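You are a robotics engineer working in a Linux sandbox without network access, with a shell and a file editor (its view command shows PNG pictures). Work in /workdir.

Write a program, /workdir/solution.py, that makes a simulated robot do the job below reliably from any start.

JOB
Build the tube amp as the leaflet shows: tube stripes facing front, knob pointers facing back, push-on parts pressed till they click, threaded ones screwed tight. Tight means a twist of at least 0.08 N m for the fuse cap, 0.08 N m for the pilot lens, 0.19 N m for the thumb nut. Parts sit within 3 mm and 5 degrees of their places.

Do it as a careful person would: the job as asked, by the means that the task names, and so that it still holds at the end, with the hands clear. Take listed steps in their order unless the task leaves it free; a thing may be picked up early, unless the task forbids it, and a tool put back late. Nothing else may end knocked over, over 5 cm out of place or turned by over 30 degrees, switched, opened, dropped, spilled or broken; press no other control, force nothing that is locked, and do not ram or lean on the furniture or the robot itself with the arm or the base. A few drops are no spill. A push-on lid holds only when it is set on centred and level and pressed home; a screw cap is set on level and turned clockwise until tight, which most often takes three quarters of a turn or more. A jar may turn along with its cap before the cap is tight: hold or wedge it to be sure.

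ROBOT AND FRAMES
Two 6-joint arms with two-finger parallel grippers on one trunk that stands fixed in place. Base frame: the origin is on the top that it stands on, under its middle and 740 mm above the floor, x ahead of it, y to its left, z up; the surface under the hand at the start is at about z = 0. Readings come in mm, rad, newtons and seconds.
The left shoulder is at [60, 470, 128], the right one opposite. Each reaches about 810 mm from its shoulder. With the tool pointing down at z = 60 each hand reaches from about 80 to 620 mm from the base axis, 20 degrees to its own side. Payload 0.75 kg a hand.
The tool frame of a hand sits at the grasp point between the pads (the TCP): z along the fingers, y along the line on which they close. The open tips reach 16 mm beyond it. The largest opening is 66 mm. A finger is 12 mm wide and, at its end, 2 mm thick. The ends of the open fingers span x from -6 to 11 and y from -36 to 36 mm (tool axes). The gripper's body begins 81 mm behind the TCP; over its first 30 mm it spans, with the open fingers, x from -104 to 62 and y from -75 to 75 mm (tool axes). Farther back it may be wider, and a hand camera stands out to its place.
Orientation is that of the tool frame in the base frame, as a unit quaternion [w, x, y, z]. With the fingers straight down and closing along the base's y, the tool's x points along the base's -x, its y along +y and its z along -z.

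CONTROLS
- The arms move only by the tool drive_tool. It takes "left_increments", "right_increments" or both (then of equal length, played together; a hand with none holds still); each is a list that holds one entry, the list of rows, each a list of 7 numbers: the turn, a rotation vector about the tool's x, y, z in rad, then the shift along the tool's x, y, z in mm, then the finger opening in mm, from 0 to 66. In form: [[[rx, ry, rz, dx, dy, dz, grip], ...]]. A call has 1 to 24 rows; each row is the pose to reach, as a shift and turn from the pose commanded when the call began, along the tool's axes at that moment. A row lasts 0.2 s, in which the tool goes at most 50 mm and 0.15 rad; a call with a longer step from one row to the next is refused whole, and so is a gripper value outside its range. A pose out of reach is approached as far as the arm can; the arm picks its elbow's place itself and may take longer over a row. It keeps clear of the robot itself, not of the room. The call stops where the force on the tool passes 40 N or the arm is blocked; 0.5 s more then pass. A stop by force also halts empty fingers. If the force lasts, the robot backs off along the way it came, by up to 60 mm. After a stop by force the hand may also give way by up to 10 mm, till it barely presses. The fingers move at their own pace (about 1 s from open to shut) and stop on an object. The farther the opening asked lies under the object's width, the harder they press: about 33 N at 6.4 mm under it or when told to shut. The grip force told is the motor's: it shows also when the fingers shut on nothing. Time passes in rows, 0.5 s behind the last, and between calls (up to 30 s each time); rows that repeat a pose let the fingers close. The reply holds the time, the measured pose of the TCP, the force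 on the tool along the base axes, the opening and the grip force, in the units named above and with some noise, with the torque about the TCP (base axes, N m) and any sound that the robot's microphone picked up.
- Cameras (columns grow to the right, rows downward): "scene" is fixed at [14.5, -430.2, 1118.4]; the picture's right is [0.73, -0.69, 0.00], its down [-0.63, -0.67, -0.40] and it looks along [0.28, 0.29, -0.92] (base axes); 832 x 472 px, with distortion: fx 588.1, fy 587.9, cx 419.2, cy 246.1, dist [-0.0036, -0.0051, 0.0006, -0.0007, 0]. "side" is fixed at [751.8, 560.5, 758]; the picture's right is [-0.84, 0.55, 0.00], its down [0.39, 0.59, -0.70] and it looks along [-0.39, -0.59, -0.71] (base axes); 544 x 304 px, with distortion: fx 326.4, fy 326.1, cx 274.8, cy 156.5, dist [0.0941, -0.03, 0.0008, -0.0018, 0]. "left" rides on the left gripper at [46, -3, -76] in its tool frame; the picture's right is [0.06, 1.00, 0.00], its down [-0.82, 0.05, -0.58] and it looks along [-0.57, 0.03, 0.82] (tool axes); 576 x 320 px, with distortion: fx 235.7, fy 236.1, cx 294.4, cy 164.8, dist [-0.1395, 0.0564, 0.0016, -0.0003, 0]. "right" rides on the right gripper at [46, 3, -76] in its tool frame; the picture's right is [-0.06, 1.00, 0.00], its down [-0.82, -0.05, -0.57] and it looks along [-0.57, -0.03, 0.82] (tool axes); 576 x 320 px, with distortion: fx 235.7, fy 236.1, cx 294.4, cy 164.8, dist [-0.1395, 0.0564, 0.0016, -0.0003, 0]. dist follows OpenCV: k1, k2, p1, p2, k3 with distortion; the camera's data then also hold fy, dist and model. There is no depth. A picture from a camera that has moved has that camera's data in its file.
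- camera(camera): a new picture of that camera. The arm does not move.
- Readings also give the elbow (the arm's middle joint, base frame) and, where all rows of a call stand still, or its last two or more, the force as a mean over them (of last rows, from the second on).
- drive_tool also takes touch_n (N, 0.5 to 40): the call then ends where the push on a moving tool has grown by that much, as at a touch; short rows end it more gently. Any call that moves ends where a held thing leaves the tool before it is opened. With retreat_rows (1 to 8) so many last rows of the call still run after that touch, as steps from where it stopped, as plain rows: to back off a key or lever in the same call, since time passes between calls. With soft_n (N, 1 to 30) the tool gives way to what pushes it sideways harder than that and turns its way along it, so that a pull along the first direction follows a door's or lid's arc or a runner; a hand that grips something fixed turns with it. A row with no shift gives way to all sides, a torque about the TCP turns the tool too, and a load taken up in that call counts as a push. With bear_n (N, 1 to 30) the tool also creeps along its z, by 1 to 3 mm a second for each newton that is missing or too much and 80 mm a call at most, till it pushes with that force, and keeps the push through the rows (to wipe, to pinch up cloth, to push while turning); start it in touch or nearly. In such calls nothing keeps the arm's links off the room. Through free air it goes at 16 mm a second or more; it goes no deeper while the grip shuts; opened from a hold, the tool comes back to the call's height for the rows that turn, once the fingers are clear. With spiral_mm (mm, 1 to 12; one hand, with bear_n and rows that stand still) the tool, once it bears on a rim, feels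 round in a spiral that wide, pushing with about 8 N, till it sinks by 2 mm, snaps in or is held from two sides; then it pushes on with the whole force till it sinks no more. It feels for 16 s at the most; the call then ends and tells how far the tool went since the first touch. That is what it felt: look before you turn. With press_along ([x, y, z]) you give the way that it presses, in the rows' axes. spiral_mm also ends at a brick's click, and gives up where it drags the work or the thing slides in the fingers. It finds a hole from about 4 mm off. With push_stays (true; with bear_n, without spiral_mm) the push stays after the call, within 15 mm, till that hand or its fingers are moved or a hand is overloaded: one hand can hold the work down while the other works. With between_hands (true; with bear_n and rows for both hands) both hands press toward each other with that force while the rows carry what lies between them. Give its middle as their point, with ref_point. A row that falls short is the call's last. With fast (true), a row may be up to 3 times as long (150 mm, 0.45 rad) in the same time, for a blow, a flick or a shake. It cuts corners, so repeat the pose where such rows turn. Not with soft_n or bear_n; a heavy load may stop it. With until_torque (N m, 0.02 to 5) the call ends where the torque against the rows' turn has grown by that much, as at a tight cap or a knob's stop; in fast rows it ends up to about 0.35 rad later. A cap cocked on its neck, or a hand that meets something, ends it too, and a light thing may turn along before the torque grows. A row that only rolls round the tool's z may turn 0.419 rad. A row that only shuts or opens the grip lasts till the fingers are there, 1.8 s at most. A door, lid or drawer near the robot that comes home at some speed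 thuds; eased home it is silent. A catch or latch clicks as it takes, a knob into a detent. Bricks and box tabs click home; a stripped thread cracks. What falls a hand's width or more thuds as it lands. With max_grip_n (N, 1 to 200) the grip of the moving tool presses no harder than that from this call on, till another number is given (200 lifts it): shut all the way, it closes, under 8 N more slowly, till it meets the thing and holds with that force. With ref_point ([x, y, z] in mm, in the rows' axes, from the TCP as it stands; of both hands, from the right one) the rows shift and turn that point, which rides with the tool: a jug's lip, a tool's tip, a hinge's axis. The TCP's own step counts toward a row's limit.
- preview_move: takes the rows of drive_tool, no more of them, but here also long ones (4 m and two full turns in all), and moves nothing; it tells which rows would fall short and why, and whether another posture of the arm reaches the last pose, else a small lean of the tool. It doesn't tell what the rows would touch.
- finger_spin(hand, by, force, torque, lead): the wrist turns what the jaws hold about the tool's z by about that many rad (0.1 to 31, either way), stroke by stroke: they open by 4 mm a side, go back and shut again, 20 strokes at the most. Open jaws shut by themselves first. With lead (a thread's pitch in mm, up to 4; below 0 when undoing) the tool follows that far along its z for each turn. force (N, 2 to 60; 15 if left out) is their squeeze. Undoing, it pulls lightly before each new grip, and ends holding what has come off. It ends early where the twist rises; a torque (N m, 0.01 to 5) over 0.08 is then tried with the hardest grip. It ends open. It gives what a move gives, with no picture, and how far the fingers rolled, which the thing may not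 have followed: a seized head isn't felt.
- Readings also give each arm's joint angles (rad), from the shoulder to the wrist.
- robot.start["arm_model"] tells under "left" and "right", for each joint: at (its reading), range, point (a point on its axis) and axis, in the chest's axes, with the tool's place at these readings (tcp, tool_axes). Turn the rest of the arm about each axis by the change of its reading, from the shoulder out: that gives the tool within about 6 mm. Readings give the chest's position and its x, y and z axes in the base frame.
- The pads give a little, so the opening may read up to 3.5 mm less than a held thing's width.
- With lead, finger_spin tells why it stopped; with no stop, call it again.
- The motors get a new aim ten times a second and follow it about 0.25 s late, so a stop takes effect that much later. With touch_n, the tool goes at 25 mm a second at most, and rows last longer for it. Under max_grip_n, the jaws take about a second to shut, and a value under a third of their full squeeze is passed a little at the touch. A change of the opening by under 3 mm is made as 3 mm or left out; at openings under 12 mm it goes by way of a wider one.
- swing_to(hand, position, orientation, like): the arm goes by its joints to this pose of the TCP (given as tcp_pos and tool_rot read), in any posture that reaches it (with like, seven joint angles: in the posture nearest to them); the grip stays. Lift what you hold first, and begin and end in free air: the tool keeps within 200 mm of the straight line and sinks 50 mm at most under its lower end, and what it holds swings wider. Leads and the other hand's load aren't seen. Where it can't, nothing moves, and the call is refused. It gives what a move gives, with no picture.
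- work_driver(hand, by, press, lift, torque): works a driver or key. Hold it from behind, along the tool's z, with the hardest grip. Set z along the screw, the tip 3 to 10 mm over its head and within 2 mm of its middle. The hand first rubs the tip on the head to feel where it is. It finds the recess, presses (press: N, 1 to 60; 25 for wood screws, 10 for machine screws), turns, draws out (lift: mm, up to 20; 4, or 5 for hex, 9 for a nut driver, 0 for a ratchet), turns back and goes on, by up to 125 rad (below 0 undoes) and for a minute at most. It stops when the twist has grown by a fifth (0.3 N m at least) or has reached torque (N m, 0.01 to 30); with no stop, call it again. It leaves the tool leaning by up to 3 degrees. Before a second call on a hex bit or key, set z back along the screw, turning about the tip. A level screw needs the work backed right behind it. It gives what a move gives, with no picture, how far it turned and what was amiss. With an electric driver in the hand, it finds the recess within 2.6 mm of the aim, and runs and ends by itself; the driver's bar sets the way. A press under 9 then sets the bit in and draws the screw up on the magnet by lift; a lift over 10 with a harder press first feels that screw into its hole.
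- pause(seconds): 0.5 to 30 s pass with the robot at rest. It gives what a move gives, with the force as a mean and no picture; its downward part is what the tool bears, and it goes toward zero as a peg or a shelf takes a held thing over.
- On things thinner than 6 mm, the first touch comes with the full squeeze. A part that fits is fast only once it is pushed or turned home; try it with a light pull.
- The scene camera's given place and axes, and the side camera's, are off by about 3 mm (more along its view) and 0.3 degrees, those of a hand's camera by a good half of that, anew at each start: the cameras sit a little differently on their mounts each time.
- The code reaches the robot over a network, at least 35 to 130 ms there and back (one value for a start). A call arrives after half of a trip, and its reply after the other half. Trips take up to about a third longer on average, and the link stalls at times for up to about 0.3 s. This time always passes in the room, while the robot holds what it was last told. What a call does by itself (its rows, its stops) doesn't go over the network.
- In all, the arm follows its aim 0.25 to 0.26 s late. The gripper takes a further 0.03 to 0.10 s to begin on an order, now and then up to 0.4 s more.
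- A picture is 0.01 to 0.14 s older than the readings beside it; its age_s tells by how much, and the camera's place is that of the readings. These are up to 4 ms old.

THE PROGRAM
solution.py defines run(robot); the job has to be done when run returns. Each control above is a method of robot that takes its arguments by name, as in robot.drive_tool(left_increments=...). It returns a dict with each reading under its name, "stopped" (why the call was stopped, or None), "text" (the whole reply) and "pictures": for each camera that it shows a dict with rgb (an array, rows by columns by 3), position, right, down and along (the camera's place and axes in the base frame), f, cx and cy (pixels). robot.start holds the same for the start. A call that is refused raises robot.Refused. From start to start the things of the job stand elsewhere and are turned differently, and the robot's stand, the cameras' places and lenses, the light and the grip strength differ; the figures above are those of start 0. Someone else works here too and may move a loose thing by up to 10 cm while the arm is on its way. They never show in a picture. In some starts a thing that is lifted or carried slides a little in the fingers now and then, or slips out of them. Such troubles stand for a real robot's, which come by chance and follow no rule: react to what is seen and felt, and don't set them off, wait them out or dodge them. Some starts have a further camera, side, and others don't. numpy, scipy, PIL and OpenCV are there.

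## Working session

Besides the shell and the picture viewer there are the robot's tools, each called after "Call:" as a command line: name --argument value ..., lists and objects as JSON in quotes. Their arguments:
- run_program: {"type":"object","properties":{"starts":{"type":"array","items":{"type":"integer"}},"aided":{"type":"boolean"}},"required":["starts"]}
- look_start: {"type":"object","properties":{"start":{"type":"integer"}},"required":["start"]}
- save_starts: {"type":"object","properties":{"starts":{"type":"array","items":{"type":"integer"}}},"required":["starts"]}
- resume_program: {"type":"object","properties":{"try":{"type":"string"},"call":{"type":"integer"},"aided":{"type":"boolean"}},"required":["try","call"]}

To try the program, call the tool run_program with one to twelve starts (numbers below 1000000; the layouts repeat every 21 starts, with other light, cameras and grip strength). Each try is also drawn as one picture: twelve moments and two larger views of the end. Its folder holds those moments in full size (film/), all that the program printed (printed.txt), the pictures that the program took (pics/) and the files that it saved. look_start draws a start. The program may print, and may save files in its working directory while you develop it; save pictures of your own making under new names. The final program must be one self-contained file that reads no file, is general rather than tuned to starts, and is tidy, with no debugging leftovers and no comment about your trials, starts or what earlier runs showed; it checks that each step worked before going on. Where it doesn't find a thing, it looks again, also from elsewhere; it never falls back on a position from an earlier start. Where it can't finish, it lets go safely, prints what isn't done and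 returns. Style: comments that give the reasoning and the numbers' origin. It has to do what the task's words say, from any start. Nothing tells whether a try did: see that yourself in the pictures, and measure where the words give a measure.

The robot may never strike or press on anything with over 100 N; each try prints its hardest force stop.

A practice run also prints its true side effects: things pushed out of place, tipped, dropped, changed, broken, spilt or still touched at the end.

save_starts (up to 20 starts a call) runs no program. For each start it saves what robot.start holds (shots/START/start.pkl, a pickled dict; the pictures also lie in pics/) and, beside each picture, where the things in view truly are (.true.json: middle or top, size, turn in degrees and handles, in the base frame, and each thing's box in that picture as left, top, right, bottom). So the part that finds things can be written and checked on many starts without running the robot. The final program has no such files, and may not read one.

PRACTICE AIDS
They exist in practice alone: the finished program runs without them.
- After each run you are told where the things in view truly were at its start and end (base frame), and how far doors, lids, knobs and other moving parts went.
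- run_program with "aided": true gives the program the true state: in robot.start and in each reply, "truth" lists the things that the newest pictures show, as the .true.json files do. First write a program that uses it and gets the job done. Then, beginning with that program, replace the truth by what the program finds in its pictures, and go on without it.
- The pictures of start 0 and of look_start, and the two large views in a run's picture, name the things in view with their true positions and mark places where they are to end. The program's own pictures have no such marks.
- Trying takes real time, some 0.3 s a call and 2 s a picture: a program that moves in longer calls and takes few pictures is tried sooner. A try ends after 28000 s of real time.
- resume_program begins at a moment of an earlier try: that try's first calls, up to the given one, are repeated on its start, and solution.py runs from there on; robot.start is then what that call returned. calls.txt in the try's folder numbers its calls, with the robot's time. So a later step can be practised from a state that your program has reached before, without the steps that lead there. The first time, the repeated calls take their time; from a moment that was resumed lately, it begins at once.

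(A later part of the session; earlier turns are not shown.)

```bash
cd /workdir; cat src/c_view.py src/d_shapes.py
```

```text
# ------------------------------------------------------------------------------------------------
# Pictures, and fitting the edges of a model to them
# ------------------------------------------------------------------------------------------------

PAINTS = ("red", "blue", "green", "orange", "brass", "grey", "dark", "glint")


def paint_maps(rgb):
    """Which of the paints each pixel may be. Ratios of colours don't change with the light: the grey table has
    about 0.1 for log red/green and -0.13 for log blue/green in every camera, the boards' wood 0.33 and -0.43."""
    red, green, blue = np.moveaxis(cv2.GaussianBlur(np.log(rgb + 12), (0, 0), 0.8), -1, 0)
    warm, cold = red - green, blue - green
    grey, dark = (warm < 0.45) & (np.abs(cold + 0.1) < 0.21), (warm < 0.6) & (cold < 0.1) & (green < np.log(65))
    glint = cv2.dilate(np.abs(cv2.Laplacian(blue, -1)), np.ones((3, 3))) > 0.1
    return np.stack([warm > 0.7, cold > 0.2, (warm < -0.15) & (cold < -0.2), (warm > 0.48) & (cold < -0.3),
                     (np.abs(warm - 0.27) < 0.37) & (cold < -0.6), grey, dark, glint], -1)


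def ring(x, y, z, radius, polarity=0, count=28):
    """Edge points of a level circle. An edge point is a row of position, tangent and polarity:
    +1 where the picture gets lighter outward, -1 where darker, 0 where that depends on the light."""
    a = np.linspace(0, 2 * np.pi, count, endpoint=False)
    c, s, zero = np.cos(a), np.sin(a), np.zeros(count)
    return np.c_[x + radius * c, y + radius * s, z + zero, -s, c, zero, polarity + zero]


def line(start, end, polarity=0, count=25):
    """Edge points of a straight line; "outward" is to its right, seen from above."""
    tangent = unit(np.subtract(end, start, dtype=float))
    return np.c_[np.linspace(start, end, count), np.tile(tangent, (count, 1)), np.full(count, polarity)]


def moved_edges(frame, edges):
    return np.c_[apply(frame, edges[:, :3]), edges[:, 3:6] @ frame[:3, :3].T, edges[:, 6]]


def camera_pose(picture):
    axes = np.array([picture["right"], picture["down"], picture["along"]], float).T
    return pose(picture["position"], rotation(rotation_vector(axes)))


class View:
    """A picture with its lens and the camera's pose in the world."""

    def __init__(self, picture, camera):
        self.camera, self.frame = camera, camera_pose(picture)
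        self.joints, self.tracked = None, False  # for a hand's camera: its arm's posture, and whether it made out the chassis
        self.rgb = np.asarray(picture["rgb"], np.float32)
        self.height, self.width = self.rgb.shape[:2]
        self.focal = np.array([picture["f"], picture.get("fy", picture["f"])], float)
        self.centre = np.array([picture["cx"], picture["cy"]], float)
        self.dist = np.array(picture.get("dist", np.zeros(5)), float)
        self.blocked = np.zeros(self.rgb.shape[:2], bool)
        # In logarithms an edge is as strong in the shade as in the light; the 25 keeps the grain of black down.
        self.log = cv2.GaussianBlur(np.log(self.rgb + 25), (0, 0), 0.7)
        self.grey, self.paints = self.log.mean(2), paint_maps(self.rgb)
        self.doubt = spread(0.3, 3)  # of the camera's pose
        self.known_slopes = {}

    @property
    def eye(self):
        return place_of(self.frame)

    def pixels(self, local):
        """Pixels of points given in the camera's axes; far outside the picture if they can't be seen."""
        depth = np.maximum(local[..., 2], 1e-3)
        x, y = local[..., 0] / depth, local[..., 1] / depth
        k1, k2, p1, p2, k3 = self.dist
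        r2 = np.minimum(x * x + y * y, 4.0)  # the lens polynomial holds only within the picture
        gain = 1 + r2 * (k1 + r2 * (k2 + r2 * k3))
        bent = np.stack([x * gain + 2 * p1 * x * y + p2 * (r2 + 2 * x * x),
                         y * gain + 2 * p2 * x * y + p1 * (r2 + 2 * y * y)], -1)
        return np.clip(bent * self.focal + self.centre, -5000, 5000)

    def project(self, points, frame=None):
        frame = self.frame if frame is None else frame
        return self.pixels((points - frame[..., None, :3, 3]) @ frame[..., :3, :3])

    def lookup(self, image, uv):
        """The image's values at the nearest pixels."""
        return image[np.clip(np.rint(uv[..., 1]), 0, self.height - 1).astype(int),
                     np.clip(np.rint(uv[..., 0]), 0, self.width - 1).astype(int)]

    def shows(self, uv):
        """Whether these pixels are in the picture and not covered by the hand's own fingers."""
        inside = (uv > 2).all(-1) & (uv[..., 0] < self.width - 3) & (uv[..., 1] < self.height - 3)
        return inside & ~self.lookup(self.blocked, uv)

    def sees(self, points, solids=(), grow=0.0):
        seen = self.shows(self.project(points))
        for solid in solids:
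            seen[seen] = ~solid.hides(points[seen], self.eye, grow)
        return seen

    def block_fingers(self, tool_in_camera, opening):
        """Masks the fingers, with three pixels to spare for the camera's mounting error."""
        mask = np.zeros(self.blocked.shape, np.uint8)
        for side in (-1, 1):
            rings = np.array([[(x, side * (opening / 2 + y), z) for x in (x0, x1) for y in (inner, outer)]
                              for z, x0, x1, inner, outer in FINGER])
            steps = np.linspace(rings[:-1], rings[1:], 5, axis=1).reshape(-1, 4, 3)
            for corners in np.concatenate([steps[:-1], steps[1:]], 1):
                local = apply(tool_in_camera, corners)
                if local[:, 2].min() > 5:
                    cv2.fillConvexPoly(mask, cv2.convexHull(np.rint(self.pixels(local)).astype(np.int32)), 1)
        self.blocked = cv2.dilate(mask, np.ones((7, 7), np.uint8)) > 0

    def normals(self, edges, frame=None):
        """Pixels of the edge points and the picture's directions across the edges."""
        uv = self.project(edges[..., :3], frame)
        along = unit(self.project(edges[..., :3] + 0.2 * edges[..., 3:6], frame) - uv)
        return uv, np.stack([-along[..., 1], along[..., 0]], -1)

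    def slopes(self, blur):
        """The direction of the strongest change of colour at each pixel, at full length only for clear edges."""
        if blur not in self.known_slopes:
            smooth = cv2.GaussianBlur(self.log, (0, 0), blur)
            both = np.stack([cv2.Sobel(smooth, -1, 1, 0), cv2.Sobel(smooth, -1, 0, 1)], -1) / 8
            channel = (both ** 2).sum(-1).argmax(-1)
            best = np.take_along_axis(both, channel[..., None, None], 2)[:, :, 0]
            best /= norm(best, axis=-1, keepdims=True) + 0.02
            best[self.blocked] = best[[0, -1]] = best[:, [0, -1]] = 0
            self.known_slopes[blur] = best
        return self.known_slopes[blur]

    def agreement(self, slopes, uv, across, polarity):
        """About 1 for an edge point on a picture's edge of its direction, about 0 anywhere else."""
        slope = self.lookup(slopes, uv)
        crossing = (slope * across).sum(-1)
        return np.where(polarity == 0, 2.75 * np.abs(crossing) - 1.75 * norm(slope, axis=-1), crossing * polarity)

    def find_edges(self, edges, reach):
        """Seeks each edge point across its edge, preferring near ones. Gives which were found, where, and the normals."""
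        uv, across = self.normals(edges)
        steps = np.arange(-reach - 1, reach + 1.01, 0.5)
        grid = (uv[:, None] + steps[:, None] * across[:, None]).astype(np.float32)
        profile = cv2.remap(self.log, grid[..., 0], grid[..., 1], cv2.INTER_CUBIC, borderMode=cv2.BORDER_REPLICATE)
        change = profile[:, 2:] - profile[:, :-2]
        strength = norm(change, axis=2) * (change.sum(2) * edges[:, 6:7] >= 0)
        before, here, after, steps = strength[:, :-2], strength[:, 1:-1], strength[:, 2:], steps[2:-2]
        score = np.where((here > before) & (here >= after), np.minimum(here, 0.25), 0) * np.exp(-0.85 * (steps / reach) ** 2)
        best = np.arange(len(edges)), score.argmax(1)
        fraction = 0.25 * (before[best] - after[best]) / np.minimum(before[best] - 2 * here[best] + after[best], -1e-6)
        found = score[best] > 0.035
        return found, (uv + (steps[best[1]] + fraction)[:, None] * across)[found], across[found]

    def find_dots(self, points, reach):
        """Seeks small dark dots. Gives which were found, and where."""
        darkness = cv2.GaussianBlur(self.grey, (0, 0), 2.2) - cv2.GaussianBlur(self.grey, (0, 0), 0.6)
        steps = np.arange(-reach, reach + 0.01, 0.25)
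        offsets = np.stack(np.meshgrid(steps, steps), -1).reshape(-1, 2)
        grid = (self.project(points)[:, None] + offsets).astype(np.float32)
        values = cv2.remap(darkness, grid[..., 0], grid[..., 1], cv2.INTER_CUBIC)
        best = values.argmax(1)
        found = (np.abs(offsets[best]).max(1) < reach) & (values.max(1) > 0.025)
        return found, grid[np.arange(len(points)), best][found]


def likeness(view, shape, frames, blur):
    """For each of a stack of poses: how well the shape's edges and paints agree with the picture, from 0
    to about 1, and what share of it is in the picture."""
    frames, edges, spots = shape.sketches(frames, view.eye)
    cameras = inv(frames) @ view.frame
    uv, across = view.normals(edges, cameras)
    shown = view.shows(uv)
    score = (view.agreement(view.slopes(blur), uv, across, edges[..., 6]) * shown).sum(-1) / (shown.sum(-1) + 1)
    if spots is not None:
        uv, paint = view.project(spots[..., :3], cameras), spots[..., 3].astype(int)
        counted = view.shows(uv) & (paint >= 0)
        right = np.take_along_axis(view.lookup(view.paints, uv), paint[..., None], -1)[..., 0]
        score = (0.15 + 0.85 * score) * (0.25 + 0.75 * ((right & counted).sum(-1) + 0.7) / (counted.sum(-1) + 1))
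    return score, shown.mean(-1)


def robust_step(residuals, size, prior_offset, prior_weight, scale, noise=1.0):
    """One Gauss-Newton step for `size` unknowns with a prior, in which far-off residuals count little.
    residuals(step) gives pixels for a stack of steps. Returns the step and the information in the residuals."""
    table = residuals(np.vstack([np.zeros(size), 1e-4 * np.eye(size)]))
    slope = (table[0] - table[1:]).T / 1e-4
    weight = 1 / (1 + (table[0] / scale) ** 2) / noise ** 2
    information = slope.T @ (slope * weight[:, None])
    return np.linalg.solve(information + prior_weight,
                           slope.T @ (weight * table[0]) - prior_weight @ prior_offset), information


@dataclass
class Fit:
    frame: np.ndarray
    information: np.ndarray  # what the picture alone tells on the frame's twist
    hits: int  # marks that lie on the picture's own
    share: float

    def alone(self, prior, covariance):
        """Takes the prior out of the fit again. Gives the twist that the picture alone speaks for, and its covariance."""
        noise = inv(self.information + 1e-3 * inv(covariance))
        return noise @ (self.information + inv(covariance)) @ twist_between(prior, self.frame), noise


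def fit(view, shape, prior, covariance, solids=()):
    """Moves a shape from its prior pose till its edges and dots meet the picture's. None if too little of it is in view."""
    def visible(frame):
        edges, dots = shape.marks(apply(inv(frame), [view.eye])[0])
        places = apply(frame, dots)
        near = norm(places - view.eye, axis=1) < 1.25 * view.focal[0]  # farther dots are under 2 px
        return edges[view.sees(apply(frame, edges[:, :3]), solids)], dots[near & view.sees(places, solids)]

    def cameras(frame, twists):
        return inv(nudged(frame, twists)) @ view.frame

    weight, (edges, dots) = inv(covariance), visible(prior)
    if len(edges) < 20:
        return None

    # The less is known, the more poses are drawn from the prior; each is also slid across the picture.
    some = edges[::1 + len(edges) // 200]
    draws = np.random.default_rng(0).multivariate_normal(np.zeros(6), covariance, 300)
    blur = np.median(np.std(view.project(some[:, :3], cameras(prior, draws[:30])), axis=0).max(-1))
    draws = np.vstack([np.zeros(6), draws[:int(np.clip(blur ** 2, 0, 300))]])
    reach = int(np.clip(2 * blur, 4, 12)) // 2 * 2
    slides, starts = np.mgrid[-reach:reach + 1:2, -reach:reach + 1:2].reshape(2, -1).T, []
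    for draw, uv, across in zip(draws, *view.normals(some, cameras(prior, draws))):
        score = view.agreement(view.slopes(1.3), uv + slides[:, None], across, some[:, 6]).mean(-1)
        starts.append((score.max(), nudged(prior, draw), uv + slides[score.argmax()]))

    fits = []
    for _, frame, wanted in sorted(starts, key=lambda start: -start[0])[:4]:
        step, _ = robust_step(lambda d: (wanted - view.project(some[:, :3], cameras(frame, d))).reshape(len(d), -1),
                              6, twist_between(prior, frame), weight, 1e3)
        frame = nudged(frame, step)
        for reach in (4, 3, 2, 2):
            edges, dots = visible(frame)
            if len(edges) < 20:
                break
            on_edge, edge_uv, across = view.find_edges(moved_edges(frame, edges), reach)
            on_dot, dot_uv = view.find_dots(apply(frame, dots), min(reach, 3)) if len(dots) else ([], np.zeros((0, 2)))

            def residuals(d):
                frames = cameras(frame, d)
                return np.hstack([((edge_uv - view.project(edges[on_edge, :3], frames)) * across).sum(-1),
                                  1.5 * (dot_uv - view.project(dots[on_dot], frames)).reshape(len(d), -1)])
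            for _ in range(3):
                step, information = robust_step(residuals, 6, twist_between(prior, frame), weight, 0.3 * reach)
                frame = nudged(frame, step)
        else:
            hits = int((np.abs(residuals(np.zeros((1, 6)))) < 0.8).sum())
            fits.append(Fit(frame, information, hits, hits / (len(edges) + 2 * len(dots))))
    return max(fits, key=lambda found: found.hits, default=None)


# ------------------------------------------------------------------------------------------------
# What the things look like
# ------------------------------------------------------------------------------------------------
# All sizes come from fitting these models to close hand-camera pictures taken from many sides.

class Printed:
    """A shape whose edges and dots lie on its top, so that the same ones show from anywhere above."""

    def __init__(self, edges, dots=()):
        self.edges, self.dots = np.vstack(edges), np.reshape(dots, (-1, 3))

    def marks(self, eye):
        return self.edges, self.dots

    def sketches(self, frames, eye):
        return frames, self.edges[::1 + len(self.edges) // 150], None


class Turned:
    """A shape that is round about its z. Its origin is the middle of its lower end."""

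    def __init__(self, outline, rims, bends=(), glass=None, paints=(), mark=()):
        """Outline, rims and bends are pairs of z and radius. The outline bounds what is opaque, from the
        bottom up. Rims always show as edges; bends, the soft corners of a dome, only where the sight grazes
        them. Glass is a clear wall: z from, z to and radius. Paints are z, radius and colour of places on
        the surface. The mark is the edges of a stripe or pointer."""
        self.outline = np.array(outline, float)
        self.height = self.outline[-1, 0]
        self.walls = [(*low, *high) for low, high in zip(self.outline, self.outline[1:]) if high[0] - low[0] > 1.4]
        if glass:
            self.walls.append((glass[0], glass[2], glass[1], glass[2]))
        self.rims, self.bends = (np.vstack([np.zeros((0, 7))] + [ring(0, 0, z, r, 0, int(8 + 2.4 * r)) for z, r in circles])
                                 for circles in (rims, bends))
        self.mark = np.vstack(mark) if mark else None
        spots = np.array([(r * np.cos(a), r * np.sin(a), z, PAINTS.index(paint))
                          for z, r, paint in paints for a in rad([-50, -25, 0, 25, 50])])
        # For searching: a fixed number of edge points and painted spots, as seen from every 10 degrees of height.
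        self.edge_table, self.spot_table = [], []
        for angle in rad(np.arange(5, 180, 10)):
            eye = 300 * (np.sin(angle) * X + np.cos(angle) * Z) + self.height / 2 * Z
            edges, shown = self.marks(eye)[0], ~self.covers(spots[:, :3], eye)
            self.edge_table.append(edges[np.linspace(0, len(edges) - 1, 60).astype(int)])
            self.spot_table.append(np.c_[spots[:, :3], np.where(shown, spots[:, 3], -1)])
        self.edge_table, self.spot_table = np.array(self.edge_table), np.array(self.spot_table)

    def facing(self, points, eye, dz):
        """Above zero where the wall dz higher than each point is turned toward the eye."""
        z, radius = points[:, 2] + dz, np.hypot(points[:, 0], points[:, 1])
        slope = (np.interp(z + 0.01, *self.outline.T) - np.interp(z - 0.01, *self.outline.T)) / 0.02
        return (np.c_[points[:, :2], -slope * radius] * (eye - points)).sum(1)

    def covers(self, points, eye):
        """Whether the shape hides these points of its own from the eye."""
        ray = points[..., None, :] + unit(eye - points)[..., None, :] * np.geomspace(1, 70, 16)[:, None]
        radius = np.interp(ray[..., 2], *self.outline.T, left=0, right=0)
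        return (np.hypot(ray[..., 0], ray[..., 1]) < radius - 0.2).any(-1)

    def marks(self, eye):
        """The edges that an eye at this place sees, and no dots."""
        grazed = self.facing(self.bends[:, :3], eye, -0.1) * self.facing(self.bends[:, :3], eye, 0.1) < 0
        edges = [self.rims, self.bends[grazed]]
        for z0, r0, z1, r1 in self.walls:
            graze = (r0 + (r1 - r0) / (z1 - z0) * (eye[2] - z0)) / np.hypot(*eye[:2])
            for side in (-1, 1) * int(abs(graze) < 1):
                a = np.arctan2(eye[1], eye[0]) + side * np.arccos(graze)
                out, count = np.array([np.cos(a), np.sin(a), 0]), int(np.ceil((z1 - z0) / 2.5))
                edges.append(line(r0 * out + z0 * Z, r1 * out + z1 * Z, 0, 2 * count + 1)[1::2])
        edges = np.vstack(edges)
        return edges[~self.covers(edges[:, :3], eye)], np.zeros((0, 3))

    def shows_mark(self, eyes):
        """Whether the mark is turned well toward these eyes: a pointer lies on the top, a stripe on the wall."""
        middle = self.mark[:, :3].mean(0)
        outward = Z if middle[2] >= self.height else unit(middle * [1, 1, 0])
        return unit(eyes - middle) @ outward > 0.3

    def sketches(self, frames, eye):
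        """The frames turned to face the eye, and the tabled edges and spots for each."""
        x, y, z = np.einsum("ni,nij->jn", eye - place_of(frames), frames[:, :3, :3])
        row = np.minimum(np.arctan2(np.hypot(x, y), z - self.height / 2) // rad(10), 17).astype(int)
        return frames @ turn(Z, np.arctan2(y, x)), self.edge_table[row], self.spot_table[row]


class Marked:
    """A turned shape together with its stripe or pointer, once it is known roughly where that is."""

    def __init__(self, shape):
        self.shape = shape

    def marks(self, eye):
        edges, dots = self.shape.marks(eye)
        return np.vstack([edges] + [self.shape.mark] * int(self.shape.shows_mark(eye))), dots


def rectangle(x, y, z, polarity=0, count=25, corner=6):
    """Edge points of a level rectangle with these half sides, without its corners."""
    corners = np.array([(-x, -y, z), (x, -y, z), (x, y, z), (-x, y, z)], float)
    return np.vstack([line(a + corner * unit(b - a), b - corner * unit(b - a), polarity, count)
                      for a, b in zip(corners, np.roll(corners, -1, 0))])


# The chassis's frame lies on the table under the middle octal socket; x runs to the right and y to the back.
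PLATE = 56.0
FUSE_AT, LENS_AT = (-155.0, -82.0), (157.0, -82.0)
KNOBS_AT = [(x, -72.0) for x in (34.0, 73.0, 112.0)]
SMALL_AT = [(x, -60.0) for x in (-104.0, -58.0, -12.0)]
CLAMPS_AT = [(x, 74.0) for x in (-29.0, 29.0)]
OCTALS_AT = [(x, 0.0) for x in (-58.0, 0.0, 58.0)]
POSTS_AT = [(x, 0.0) for x in (-104.0, 104.0)]
FUSE_TOP, LENS_TOP, SHAFT_TOP, SMALL_TOP, CLAMP_TOP, OCTAL_TOP = 79.0, 66.0, 70.0, 64.5, 68.0, 71.0
POST_TOP, STUD_TOP = 160.0, 180.0

CHASSIS = Printed(
    [ring(*at, OCTAL_TOP - 0.55, 17.8, 0, 40) for at in OCTALS_AT]
    + [ring(*at, SMALL_TOP, 12.1, -1) for at in SMALL_AT] + [ring(*at, SMALL_TOP - 1, 6.2, 1, 20) for at in SMALL_AT]
    + [ring(*at, CLAMP_TOP, 15.7, 1, 36) for at in CLAMPS_AT]
    + [ring(*FUSE_AT, FUSE_TOP, 8.9, 0, 20), ring(*LENS_AT, LENS_TOP - 0.4, 10, 0, 20), ring(*LENS_AT, LENS_TOP, 7.5, 0, 20),
       line((-178.8, 105, 53.5), (-178.8, -105, 53.5), -1), line((178.8, -105, 53.5), (178.8, 105, 53.5), -1),
       line((170, 110.1, 52), (-170, 110.1, 52), -1, 40), line((-170, -110.1, 52), (170, -110.1, 52), -1, 40)],
    # Printed dots round the knob shafts, and the octal sockets' pin holes but for the two beside the keyway.
    [(x + 16.2 * np.sin(a), y + 16.2 * np.cos(a), PLATE) for x, y in KNOBS_AT for a in rad(np.arange(-135, 136, 27))]
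    + [(x + 8.9 * np.cos(a), y + 8.9 * np.sin(a), OCTAL_TOP) for x, y in OCTALS_AT for a in rad(np.arange(-22.5, 203, 45))])
CHASSIS_BODY = box((-184, 184), (-110, 110), (0, PLATE))
CHASSIS_FITTINGS = (
    [box((side * 88, side * 171), (63, 96), (PLATE, PLATE + 62)) for side in (-1, 1)]
    + [box((side * 99, side * 160), (50, 108), (PLATE, PLATE + 54)) for side in (-1, 1)]
    + [cylinder(*at, (PLATE, POST_TOP), 7) for at in POSTS_AT] + [cylinder(*at, (POST_TOP, STUD_TOP), 3) for at in POSTS_AT]
    + [cylinder(*at, (PLATE, OCTAL_TOP), 18) for at in OCTALS_AT] + [cylinder(*at, (PLATE, SMALL_TOP), 12) for at in SMALL_AT]
    + [cylinder(*at, (PLATE, CLAMP_TOP), 18) for at in CLAMPS_AT] + [cylinder(*at, (PLATE, SHAFT_TOP), 3) for at in KNOBS_AT]
    + [cylinder(*FUSE_AT, (PLATE, FUSE_TOP), 9), cylinder(*LENS_AT, (PLATE, LENS_TOP), 10)])

# Two boards hold the parts: one has rings for the tubes, the other rings for fuse and lens and rests for the guard.
BOARD_TOP = 8.0
BOARD_BODY = box((-126, 126), (-99, 99), (0, BOARD_TOP))
SMALL_RINGS, BIG_RINGS = ([(x, y) for y in (-62.0, 0.0, 62.0)] for x in (-96.0, -32.0))
FUSE_RING, LENS_RING = (90.0, 68.0), (90.0, 12.0)
TUBE_BOARD = Printed([rectangle(126, 99, BOARD_TOP, 0, 30)] + [ring(*at, 16, 13.3, 1, 12) for at in SMALL_RINGS]
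                     + [ring(*at, 23.5, 18, 1, 12) for at in BIG_RINGS])
TUBE_BOARD_FITTINGS = [cylinder(*at, (0, 16), 13.5) for at in SMALL_RINGS] + [cylinder(*at, (0, 23.5), 18) for at in BIG_RINGS]
KNOB_BOARD = Printed([rectangle(126, 99, BOARD_TOP, 0, 30), ring(*FUSE_RING, 30, 8.9, 0, 20), ring(*FUSE_RING, 30, 3.7, 0, 10),
                      ring(*LENS_RING, 16, 10.4, 0, 20), ring(*LENS_RING, 16, 6.4, 0, 14)])
KNOB_BOARD_FITTINGS = ([cylinder(*FUSE_RING, (0, 30), 9), cylinder(*LENS_RING, (0, 16), 10.5)]
                       + [box((x - 6, x + 6), (-90, -30), (0, 20)) for x in (-65, 65)])

# The leaflet stands on a wedge, 422 wide, and leans back by 28 degrees. Its frame lies at the middle of its foot.
LEAN = turn(Y, rad(28))
LEAFLET = Printed([moved_edges(LEAN, edges) for edges in (line((0, 205, 1), (0, -205, 1), -1, 60),
                                                          line((0, 211, 10), (0, 211, 200)), line((0, -211, 10), (0, -211, 200)))])
LEAFLET_BODY = box((0, 150), (-213, 213), (-80, 310)).moved(LEAN)


def octal_tube(height, base):
    """A big tube: spigot, base with its stripe, and in the glass a mica disc, the anode and a mirror dome."""
    dome = [(height - 8, 13.4), (height - 4, 11.2)]
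    return Turned([(0, 4), (14, 4), (14, 15.8), (34, 15.8), (34, 4), (42, 4), (42, 13), (42.6, 13), (42.6, 7),
                   (height - 12.3, 7), (height - 12.3, 14.2), *dome, (height + 0.8, 0)],
                  [(14, 15.8), (34, 15.8), (42.6, 13), (42.6, 7), (height - 12.3, 14.2)], dome, (34, height - 11, 14.3),
                  [(20, 15.8, base), (28, 15.8, base), (52, 7, "dark"), (height - 22, 7, "dark")],
                  [line((3.1, -16.1, 17), (3.1, -16.1, 32), -1, 10), line((-3.1, -16.1, 32), (-3.1, -16.1, 17), -1, 10)])


GUARD_BODY = box((-118, 118), (-23, 23), (0, 8))
LENS_DOME = [(20.3, 8.3), (22.7, 6.9), (24.1, 3.9)]
SMALL_DOME = [(46.4, 10), (50.8, 7.6)]
SHAPES = {
    "fuse cap": Turned([(0, 3), (21.3, 3), (21.3, 12.1), (35, 12.1)], [(0, 3), (21.3, 12.1), (35, 12.1)],
                       paints=[(2, 3, "glint"), (19, 3, "glint"), (28, 12.1, "grey"), (35, 6, "grey")]),
    "pilot lens": Turned([(0, 6), (7, 6), (7, 11.7), (18, 11.7), (18, 9.1), *LENS_DOME, (24.6, 0)],
                         [(0, 6), (7, 6), (7, 11.7), (18, 11.7), (18, 9.1)], LENS_DOME,
                         paints=[(*at, "green") for at in LENS_DOME] + [(3, 6, "glint"), (12, 11.7, "glint")]),
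    "knob": Turned([(0, 12.5), (2, 12.5), (2, 10.9), (18, 10.3)], [(0, 3.2), (1, 12.5), (18, 10.3)],
                   paints=[(0, 8, "dark"), (1, 12.5, "dark"), (7, 10.7, "dark"), (13, 10.5, "dark"), (18, 7, "grey")],
                   mark=[line((1.2, 1, 18), (1.2, 9, 18), -1, 10), line((-1.2, 9, 18), (-1.2, 1, 18), -1, 10)]),
    "small tube": Turned([(0, 1), (14, 1), (14, 9.3), (14.5, 9.3), (14.5, 5.1), (43.6, 5.1), (43.6, 10.3), *SMALL_DOME, (54.7, 0)],
                         [(14.5, 9.3), (14.5, 5.1), (43.6, 10.3)], SMALL_DOME, (7, 45, 10.5),
                         [(z, 5.1, "dark") for z in (19, 26, 33)] + [(52.5, 4, "grey")]),
    "shield": Turned([(0, 14.8), (10, 14.8), (13, 14.3), (60.2, 14.3), (62, 13)], [(0, 14.8), (0, 13.5), (62, 13), (62, 6.7)],
                     [(60.2, 14.3)], paints=[(z, 14.3, "red") for z in (15, 31, 47)] + [(62, 10, "red")]),
    "capacitor": Turned([(0, 13), (1, 14), (75, 14), (76, 13)], [(76, 11.5)], [(0, 13), (1, 14), (75, 14), (76, 13)],
                        paints=[(z, 14, "blue") for z in (15, 38, 61)] + [(0, 6, "blue"), (76, 6, "grey")]),
    "power tube": octal_tube(92, "dark"),
    "rectifier": octal_tube(84, "orange"),
    "guard": Printed([rectangle(118, 23, 8, 0, 20)] + [ring(x, 0, 8, 3.6, 0, 14) for x in (-104, 104)]
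                     + [line((x + 2.6 * side, -14 * side, 8.4), (x + 2.6 * side, 14 * side, 8.4), -1, 4)
                        for x in np.arange(-78, 79, 12) for side in (-1, 1)]),
    "thumb nut": Turned([(0, 7), (4, 7), (4, 12.8), (14, 12.8)], [(0, 3.1), (0, 7), (4, 12.8), (14, 12.8), (14, 3.1)],
                        paints=[(4, 10, "brass"), (9, 12.8, "brass"), (14, 10, "brass"), (14, 6, "brass")]),
}
```

```bash
cd /workdir; cat src/e_arm.py src/e_things.py
```

```text
# ------------------------------------------------------------------------------------------------
# An arm: where it truly is, and how to get it where it should be
# ------------------------------------------------------------------------------------------------

# A joint comes to rest this far behind its command (friction) and this far below it (weight).
FRICTION = np.array([2.7, 15.0, 6.0, 2.5, 3.2, 3.4]) * 1e-3
SAG = np.array([0.0, 14.0, 5.0, 0.0, 3.0, 0.0]) * 1e-3
# What the readings leave open, as standard deviations: the joints' zeros, the twist of the arm's stand
# against the chassis as the scene camera has placed it, and the twist of the camera on its mount.
ERROR_SIZES = np.r_[rad([0.8, 0.5, 0.7, 2.0, 2.5, 3.0]), rad([0.2, 0.2, 0.6]), 6, 6, 1, rad([0.17] * 3), 1.3, 1.3, 1.8]
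VIEW_ERROR = spread(0.08, 0.25)  # what these errors leave unexplained of a camera's pose
ROW_TURN, ROW_SHIFT, ROWS = 0.14, 46.0, 20  # under drive_tool's limits, and a call stays under half a turn


class Arm:
    """Joint angles here are those read; poses are true ones, as far as the pictures have taught the errors."""

    def __init__(self, robot, side):
        self.robot, self.side = robot, side
        model = robot.start["arm_model"][side]
        self.shoulder = np.add(robot.start["chest position"], model["point"][1])
        self.errors, self.doubt = np.zeros(18), np.diag(ERROR_SIZES ** 2)
        self.friction = np.zeros(6)  # how far the command leads each joint, apart from its sag
        self.opening = FULL_OPENING
        self.note(robot.start)
        self.nominal_mount = inv(joint_frames(self.shoulder, self.joints)[-1]) @ camera_pose(robot.start["pictures"][side])

    def note(self, reply):
        """Takes over the readings of a reply."""
        w, *xyz = reply[self.side + "_tool_rot"]
        self.joints = solve_joints(self.shoulder, pose(reply[self.side + "_tcp_pos"], Rotation.from_quat([*xyz, w]).as_matrix()))
        self.width, self.force = reply[self.side + "_width"], np.array(reply[self.side + "_ft_force"])
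        self.reply = reply
        return reply

    @property
    def stand(self):
        return pose(self.shoulder) @ nudged(np.eye(4), self.errors[6:12]) @ pose(-self.shoulder)

    @property
    def mount(self):
        return self.nominal_mount @ nudged(np.eye(4), self.errors[12:])

    @property
    def tool(self):
        return self.tool_at(self.joints)

    def tool_at(self, joints):
        return self.stand @ joint_frames(self.shoulder, joints + self.errors[:6])[-1]

    def joints_for(self, tool):
        return solve_joints(self.shoulder, inv(self.stand) @ tool) - self.errors[:6]

    def error_slopes(self, joints=None):
        """How each error twists the camera."""
        joints = self.joints if joints is None else joints
        tool = self.tool_at(joints)
        camera = tool @ self.mount
        return np.hstack([carried(place_of(camera) - place_of(tool)) @ jacobian(self.shoulder, joints + self.errors[:6]),
                          carried(place_of(camera) - self.shoulder), np.kron(np.eye(2), camera[:3, :3])])

    def picture(self):
        picture = self.robot.camera(camera=self.side)["pictures"][self.side]
        # The arm creeps on a little after a move, and the picture comes with the fresher reading.
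        self.joints = solve_joints(self.shoulder, camera_pose(picture) @ inv(self.nominal_mount))
        view = View(picture, self.side)
        view.joints = self.joints
        view.block_fingers(inv(self.mount), self.width)
        self.locate(view)
        return view

    def locate(self, view):
        """Gives a view of this hand its pose, by the errors as they are known now."""
        slopes = self.error_slopes(view.joints)
        view.frame, view.doubt = self.tool_at(view.joints) @ self.mount, slopes @ self.doubt @ slopes.T + VIEW_ERROR

    def drive(self, rows, **options):
        """Plays rows of turn and shift with the fingers' present order."""
        rows = np.c_[rows, np.full(len(rows), self.opening)]
        return self.note(self.robot.drive_tool(**{self.side + "_increments": [rows.tolist()]}, **options))

    def follow(self, path, rest=0, **options):
        """Moves through these joint angles, leading each joint by its friction. Gives why it stopped, if it did."""
        path = np.vstack([self.joints, path])
        leads = [self.friction]
        for step in np.diff(path, axis=0):
            # A step of a tenth of the friction isn't worth turning the lead round, which is itself that uncertain.
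            leads.append(np.clip(leads[-1] + 10 * step, -FRICTION, FRICTION))
        commands = path + leads - SAG
        while True:
            poses = joint_frames(self.shoulder, commands)[-1]
            steps = twist_between(poses[:-1], poses[1:])
            long = np.flatnonzero((norm(steps[:, :3], axis=1) > ROW_TURN) | (norm(steps[:, 3:], axis=1) > ROW_SHIFT))
            if not len(long):
                break
            commands = np.insert(commands, long + 1, (commands[long] + commands[long + 1]) / 2, axis=0)
        poses = np.concatenate([poses] + [poses[-1:]] * rest)
        for first in range(0, len(poses) - 1, ROWS):
            rows = inv(poses[first]) @ poses[first + 1:first + 1 + ROWS]
            stopped = self.drive(np.c_[rotation_vector(rows[:, :3, :3]), place_of(rows)], **options)["stopped"]
            if stopped:
                self.friction = np.clip(SAG, -FRICTION, FRICTION)  # the command now lies at the reading
                return stopped
        self.friction = np.clip(commands[-1] + SAG - self.joints, -FRICTION, FRICTION) * 0.3 + 0.7 * leads[-1]
        return None

    def line(self, goal, step):
        """Joint angles along the straight line to a pose."""
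        twist = twist_between(self.tool, goal)
        count = int(np.ceil(max(norm(twist[3:]) / step, norm(twist[:3]) / 0.1, 1e-6)))
        path = self.joints_for(nudged(self.tool, np.linspace(0, 1, count + 1)[1:, None] * twist))
        if joint_slack(path).min() < -0.1 or np.abs(np.diff(np.vstack([self.joints, path]), axis=0)).max() > 1.0:
            raise Trouble(f"the {self.side} arm can't go straight there")
        return path

    def glide(self, goal, step=12.0, **options):
        return self.follow(self.line(goal, step), **options)

    def settle(self, goal, point=(0, 0, 0), across=1.0, upright=1.8):
        """Goes straight to a pose and corrects till a point of the tool is within these mm of its place.
        Each move ends about 1 mm off by chance, so finer limits only mean more tries."""
        for _ in range(7):
            off = (apply(self.tool, [point]) - apply(goal, [point]))[0]
            if norm(off[:2]) < across and abs(off[2]) < upright and norm(twist_between(self.tool, goal)[:3]) < rad(1):
                return
            # The shoulder has the most friction, and leaving the height as it is mostly spares it a reversal.
            stopped = self.glide(shift(z=off[2] * (abs(off[2]) < upright)) @ goal, rest=1)
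            if stopped:
                raise Trouble(f"the {self.side} arm was stopped: {stopped}")

    def set_fingers(self, opening, **options):
        self.opening = float(np.clip(opening, 0, FULL_OPENING))
        return self.drive(np.zeros((1, 6)), **options)


# ------------------------------------------------------------------------------------------------
# Things: finding them in pictures and keeping track of them
# ------------------------------------------------------------------------------------------------

MODEL_ERROR = spread(0.3, 0.15)  # edges are never quite where a model has them


def grid(xs, ys, step):
    """Rows and columns of points on the table."""
    return np.stack(np.meshgrid(np.arange(xs[0], xs[1] + 1e-6, step), np.arange(ys[0], ys[1] + 1e-6, step), [0.0]), -1)[:, :, 0]


class Thing:
    """Something rigid, with its pose and the covariance of that pose's twist."""

    def __init__(self, shape, body, frame=None, doubt=None):
        self.shape, self.body, self.frame, self.doubt = shape, body, frame, doubt

    def solids(self):
        return [] if self.frame is None else [solid.moved(self.frame) for solid in self.body]

    def refine(self, view, solids, view_doubt=None):
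        """A Kalman update from one picture. Gives the share of the thing's marks that were hit, or None if it isn't in view."""
        lever = carried(place_of(self.frame) - view.eye)
        outer = lever @ (view.doubt if view_doubt is None else view_doubt) @ lever.T + MODEL_ERROR
        prior = 2 * (self.doubt + outer)
        found = fit(view, self.shape, self.frame, prior, solids)
        if found is not None and found.share >= 0.5:
            twist, noise = found.alone(self.frame, prior)
            gain = self.doubt @ inv(self.doubt + noise + outer)
            self.frame, self.doubt = nudged(self.frame, gain @ twist), (np.eye(6) - gain) @ self.doubt
        return found and found.share


class Stand(Thing):
    """The chassis, a board or the leaflet: it stands flat on the table and may slide when it is pushed."""

    def search(self, views, xs, ys, yaws=(0, 360)):
        """Tries every place and turn within these bounds, then the best ones more finely."""
        def best(places, yaws, blur):
            results = []
            for yaw in yaws:
                scores = evidence(views, self.shape, pose(places) @ turn(Z, yaw), np.ones((len(views), len(places))), blur)
                results.append((scores.max(), yaw, places[scores.argmax()]))
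            return sorted(results, key=lambda result: -result[0])

        rough, near = best(grid(xs, ys, 8).reshape(-1, 3), rad(np.arange(*yaws, 4)), 2.0), grid((-8, 8), (-8, 8), 2).reshape(-1, 3)
        score, yaw, place = max((best(place + near, yaw + rad(np.arange(-3, 3.1)), 1.0)[0] for _, yaw, place in rough[:8]),
                                key=lambda result: result[0])
        self.frame, self.doubt = pose(place) @ turn(Z, yaw), spread((0.1, 0.1, 1.5), (6, 6, 0.4))
        return score


@dataclass(eq=False)
class Kind:
    name: str
    count: int
    core: float  # the height of a point deep in the part ...
    paint: str  # ... that shows this paint from every side
    sections: tuple  # its bulk as cylinders: z from, z to, radius
    rests: tuple  # the angles of its axis from the vertical at which it can lie
    grips: tuple  # heights at which the fingers may take it
    width: float  # between the fingers

    def __post_init__(self):
        self.shape = SHAPES[self.name]
        self.round = isinstance(self.shape, Turned)
        self.body = [cylinder(0, 0, (low, high), radius) for low, high, radius in self.sections] if self.round else [GUARD_BODY]
        self.height = self.sections[-1][1]
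        self.size = max(self.core, self.height - self.core, self.sections[-1][2])
        # Spheres that fill it: rows of x, y, z and radius.
        if self.round:
            rows = []
            for low, high, radius in self.sections:
                small = min(radius, (high - low) / 2)
                around = np.unique((ring(0, 0, 0, radius - small, count=8)[:, :2]).round(3), axis=0)
                rows += [(*at, z, small) for z in np.linspace(low + small, high - small, int((high - low - 1) / small)) for at in around]
            self.spheres = np.array(rows)
        else:
            self.spheres = np.array([(x, y, 4, 4) for x in np.linspace(-114, 114, 20) for y in (-19, 0, 19)])

    def fits_among(self, solids, frames, slack):
        """Whether a part in these poses is clear of the solids, but for a stem that may stand in a ring."""
        bulk = self.spheres[self.spheres[:, 2] > self.sections[0][1]] if len(self.sections) > 1 else self.spheres
        return clearance(solids, apply(frames, bulk[:, :3]), bulk[:, 3]) > -slack

    def rest_height(self, pitch):
        """How high the core is when the part rests on a flat top at this angle."""
        return max((self.core - z) * np.cos(pitch) + radius * np.sin(pitch) for low, high, radius in self.sections for z in (low, high))


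# In the order of the search: what is told apart most easily comes first and then stands in the way of mistakes.
ANY_WAY = (0, 60, 90, 120, 150, 180)
KINDS = {kind.name: kind for kind in (
    Kind("shield", 3, 31, "red", ((0, 62, 14.8),), (0, 90, 180), (50, 40, 30), 28.6),
    Kind("capacitor", 2, 38, "blue", ((0, 76, 14),), (0, 90, 180), (64, 52, 38), 28),
    Kind("thumb nut", 2, 9, "brass", ((0, 4, 7), (4, 14, 12.8)), (0, 90, 180), (9,), 25.6),
    Kind("guard", 1, 8, "grey", ((0, 8, 118),), (0,), (4,), 46),
    Kind("rectifier", 1, 56, "dark", ((0, 14, 9), (14, 34, 16), (34, 85, 14.4)), (0, 90), (62, 52, 44), 28.8),
    Kind("power tube", 2, 60, "dark", ((0, 14, 9), (14, 34, 16), (34, 93, 14.4)), (0, 90), (70, 58, 44), 28.8),
    Kind("small tube", 3, 46, "grey", ((0, 7, 6), (7, 55, 10.5)), (0, 90), (38, 30), 21),
    Kind("knob", 3, 11, "grey", ((0, 18, 11.5),), (0, 95, 180), (11,), 21.4),
    Kind("pilot lens", 1, 15, "green", ((0, 7, 6), (7, 18, 11.7), (18, 24.6, 5)), ANY_WAY, (12.5,), 23.4),
    Kind("fuse cap", 1, 28, "grey", ((0, 21.3, 3), (21.3, 35, 12.1)), ANY_WAY, (28,), 24.2),
)}


class Part(Thing):
    def __init__(self, kind, frame):
        super().__init__(kind.shape, kind.body, frame, spread(4, 2))
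        self.kind = kind
        self.hold = None  # its pose in the tool's frame while it is held
        self.seat = None  # where it has been set in

    @property
    def core(self):
        return place_of(self.frame) + self.kind.core * axis_of(self.frame)

    @property
    def marked(self):
        return self.kind.round and self.kind.shape.mark is not None

    def solids(self):
        return super().solids() if self.hold is None else []

    def move(self, frame):
        turned = np.kron(np.eye(2), frame[:3, :3] @ self.frame[:3, :3].T)
        self.frame, self.doubt = frame, turned @ self.doubt @ turned.T

    def loosen(self, degrees, mm):
        """Allows for a turn about the core and a shift that no picture has shown yet."""
        lever = carried(place_of(self.frame) - self.core)
        self.doubt = self.doubt + lever @ spread(degrees, mm) @ lever.T

    def find_mark(self, views, solids):
        """Turns the pose about the part's axis till the stripe or pointer meets the pictures'. Gives how well it does, up to 1."""
        shape = self.kind.shape
        frames = self.frame @ turn(Z, rad(np.arange(0, 360, 2)))
        total, count = 0, 0.3
        for view in views:
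            uv, across = view.normals(shape.mark, inv(frames) @ view.frame)
            seen = shape.shows_mark(apply(inv(frames), [view.eye])[:, 0]) & view.sees(apply(frames, shape.mark[:, :3]), solids).all(1)
            # Both of its edges must be there, for one alone may be a highlight's.
            total += seen * view.agreement(view.slopes(0.8), uv, across, shape.mark[:, 6]).reshape(len(frames), 2, -1).mean(2).min(1)
            count += seen
        best = np.argmax(total / count)
        self.frame, self.shape = frames[best], Marked(shape)
        self.doubt[:3, :3] += np.outer(axis_of(self.frame), axis_of(self.frame)) * rad(3) ** 2
        return (total / count)[best]


def evidence(views, shape, frames, weights, blur):
    """The likeness over all views. A view counts by its weight; what few views show counts less."""
    total, count = np.zeros(len(frames)), np.full(len(frames), 0.3)
    for view, weight in zip(views, weights):
        some = weight > 0
        if some.any():
            score, share = likeness(view, shape, frames[some], blur)
            total[some] += weight[some] * share * score
            count[some] += weight[some] * share
    return total / count


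def view_weights(views, points, solids):
    """How much each view tells about each point: nothing if it is hidden or far, and less from beyond 300 mm."""
    big, weights = [solid for solid in solids if solid.half.min() > 12], []
    for view in views:
        weight = np.minimum(300 / norm(points - view.eye, axis=-1), 1) ** 2
        weight[weight < 0.45] = 0
        weight[weight > 0] *= view.sees(points[weight > 0], big)
        weights.append(weight)
    return np.array(weights)


def promising(kind, views, cores, weights):
    """How promising each place for a core is: all views should show its paint there, among edges of every direction."""
    total = 0
    for view, weight in zip(views, weights):
        slopes, scale = view.slopes(1.3), min(0.5 * kind.size, 12) * view.focal[0] / 300
        xx, xy, yy = (cv2.GaussianBlur(slopes[..., i] * slopes[..., j], (0, 0), scale) for i, j in ((0, 0), (0, 1), (1, 1)))
        corner = np.sqrt(np.maximum(xx + yy - (kind.size < 30) * np.hypot(xx - yy, 2 * xy), 0))  # a long part's edges are parallel
        painted = cv2.GaussianBlur(view.paints[..., PAINTS.index(kind.paint)].astype(np.float32), (0, 0), 2)
        total = total + weight * view.lookup(corner * (0.15 + painted ** 2), view.project(cores))
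    return total / (weights.sum(0) + 0.5)


def seek(kind, views, places, weights, solids, guesses, random):
    """Seeks parts of a kind that rest on a grid of places, clear of the solids, or near one of the guessed poses.
    The weights are those of view_weights for the places. Gives scores and poses, the best first."""
    to_origin = shift(z=-kind.core)
    heights = np.array([kind.rest_height(pitch) for pitch in rad(kind.rests)])
    starts = [(frame @ inv(to_origin), view_weights(views, apply(frame, [kind.core * Z]), solids)[:, 0]) for frame in guesses]
    for pitch, height, promise in zip(rad(kind.rests), heights, promising(kind, views, places + heights[:, None, None, None] * Z, weights[:, None])):
        cores = places + height * Z
        promise[promise > 0] *= clearance(solids, cores[promise > 0][:, None], 0) > 5
        promise *= promise >= 0.6 * cv2.dilate(promise, np.ones((9, 9)))  # so that one bold thing can't take all tries
        best = np.unravel_index(np.argsort(-promise, None)[:min(int(6000 / kind.size), np.count_nonzero(promise))], promise.shape)
        turns = 1 if kind.round and np.sin(pitch) < 0.01 else int(kind.size)
        frames = (pose(cores[best][:, None]) @ turn(Z, np.arange(turns) * 2 * np.pi / turns) @ turn(Y, pitch)).reshape(-1, 4, 4)
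        tried = np.repeat(weights[:, best[0], best[1]], turns, 1)
        scores = evidence(views, kind.shape, frames @ to_origin, tried, 2.0)
        left = kind.fits_among(solids, frames @ to_origin, 6 if kind.round else 30)
        for _ in range(4 + 3 * kind.count):
            if left.any():
                i = np.flatnonzero(left)[scores[left].argmax()]
                starts.append((frames[i], tried[:, i]))
                left &= (norm(place_of(frames) - place_of(frames[i]), axis=1) > 12) | (axis_of(frames) @ axis_of(frames[i]) < 0)
    if not starts:
        return []

    # Each start climbs by random steps that get smaller.
    frames, weights = (np.array(column) for column in zip(*starts))
    for step, blur in ((2.0, 2.0), (2.0, 2.0), (1.5, 2.0), (1.5, 1.3), (1.0, 1.3), (0.7, 1.0), (0.4, 1.0)):
        twists = random.normal(0, step * np.r_[np.array([0.7, 0.7, 1]) / kind.size, 1, 1, 0.7], (len(frames), 40, 6))
        # Along its length a long part looks much the same, the guard even from stripe to stripe.
        twists[:, 20:, 3:] += frames[:, None, :3, 2 * kind.round] * random.normal(0, step * kind.size / 12, (len(frames), 20, 1))
        twists[:, 0] = 0
        tried = nudged(frames[:, None], twists)
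        scores = evidence(views, kind.shape, tried.reshape(-1, 4, 4) @ to_origin, np.repeat(weights.T, 40, 1), blur).reshape(-1, 40)
        scores -= ~kind.fits_among(solids, tried @ to_origin, 4)
        frames, scores = tried[np.arange(len(frames)), scores.argmax(1)], scores.max(1)
    return [(scores[i], frames[i] @ to_origin) for i in np.argsort(-scores)]
```

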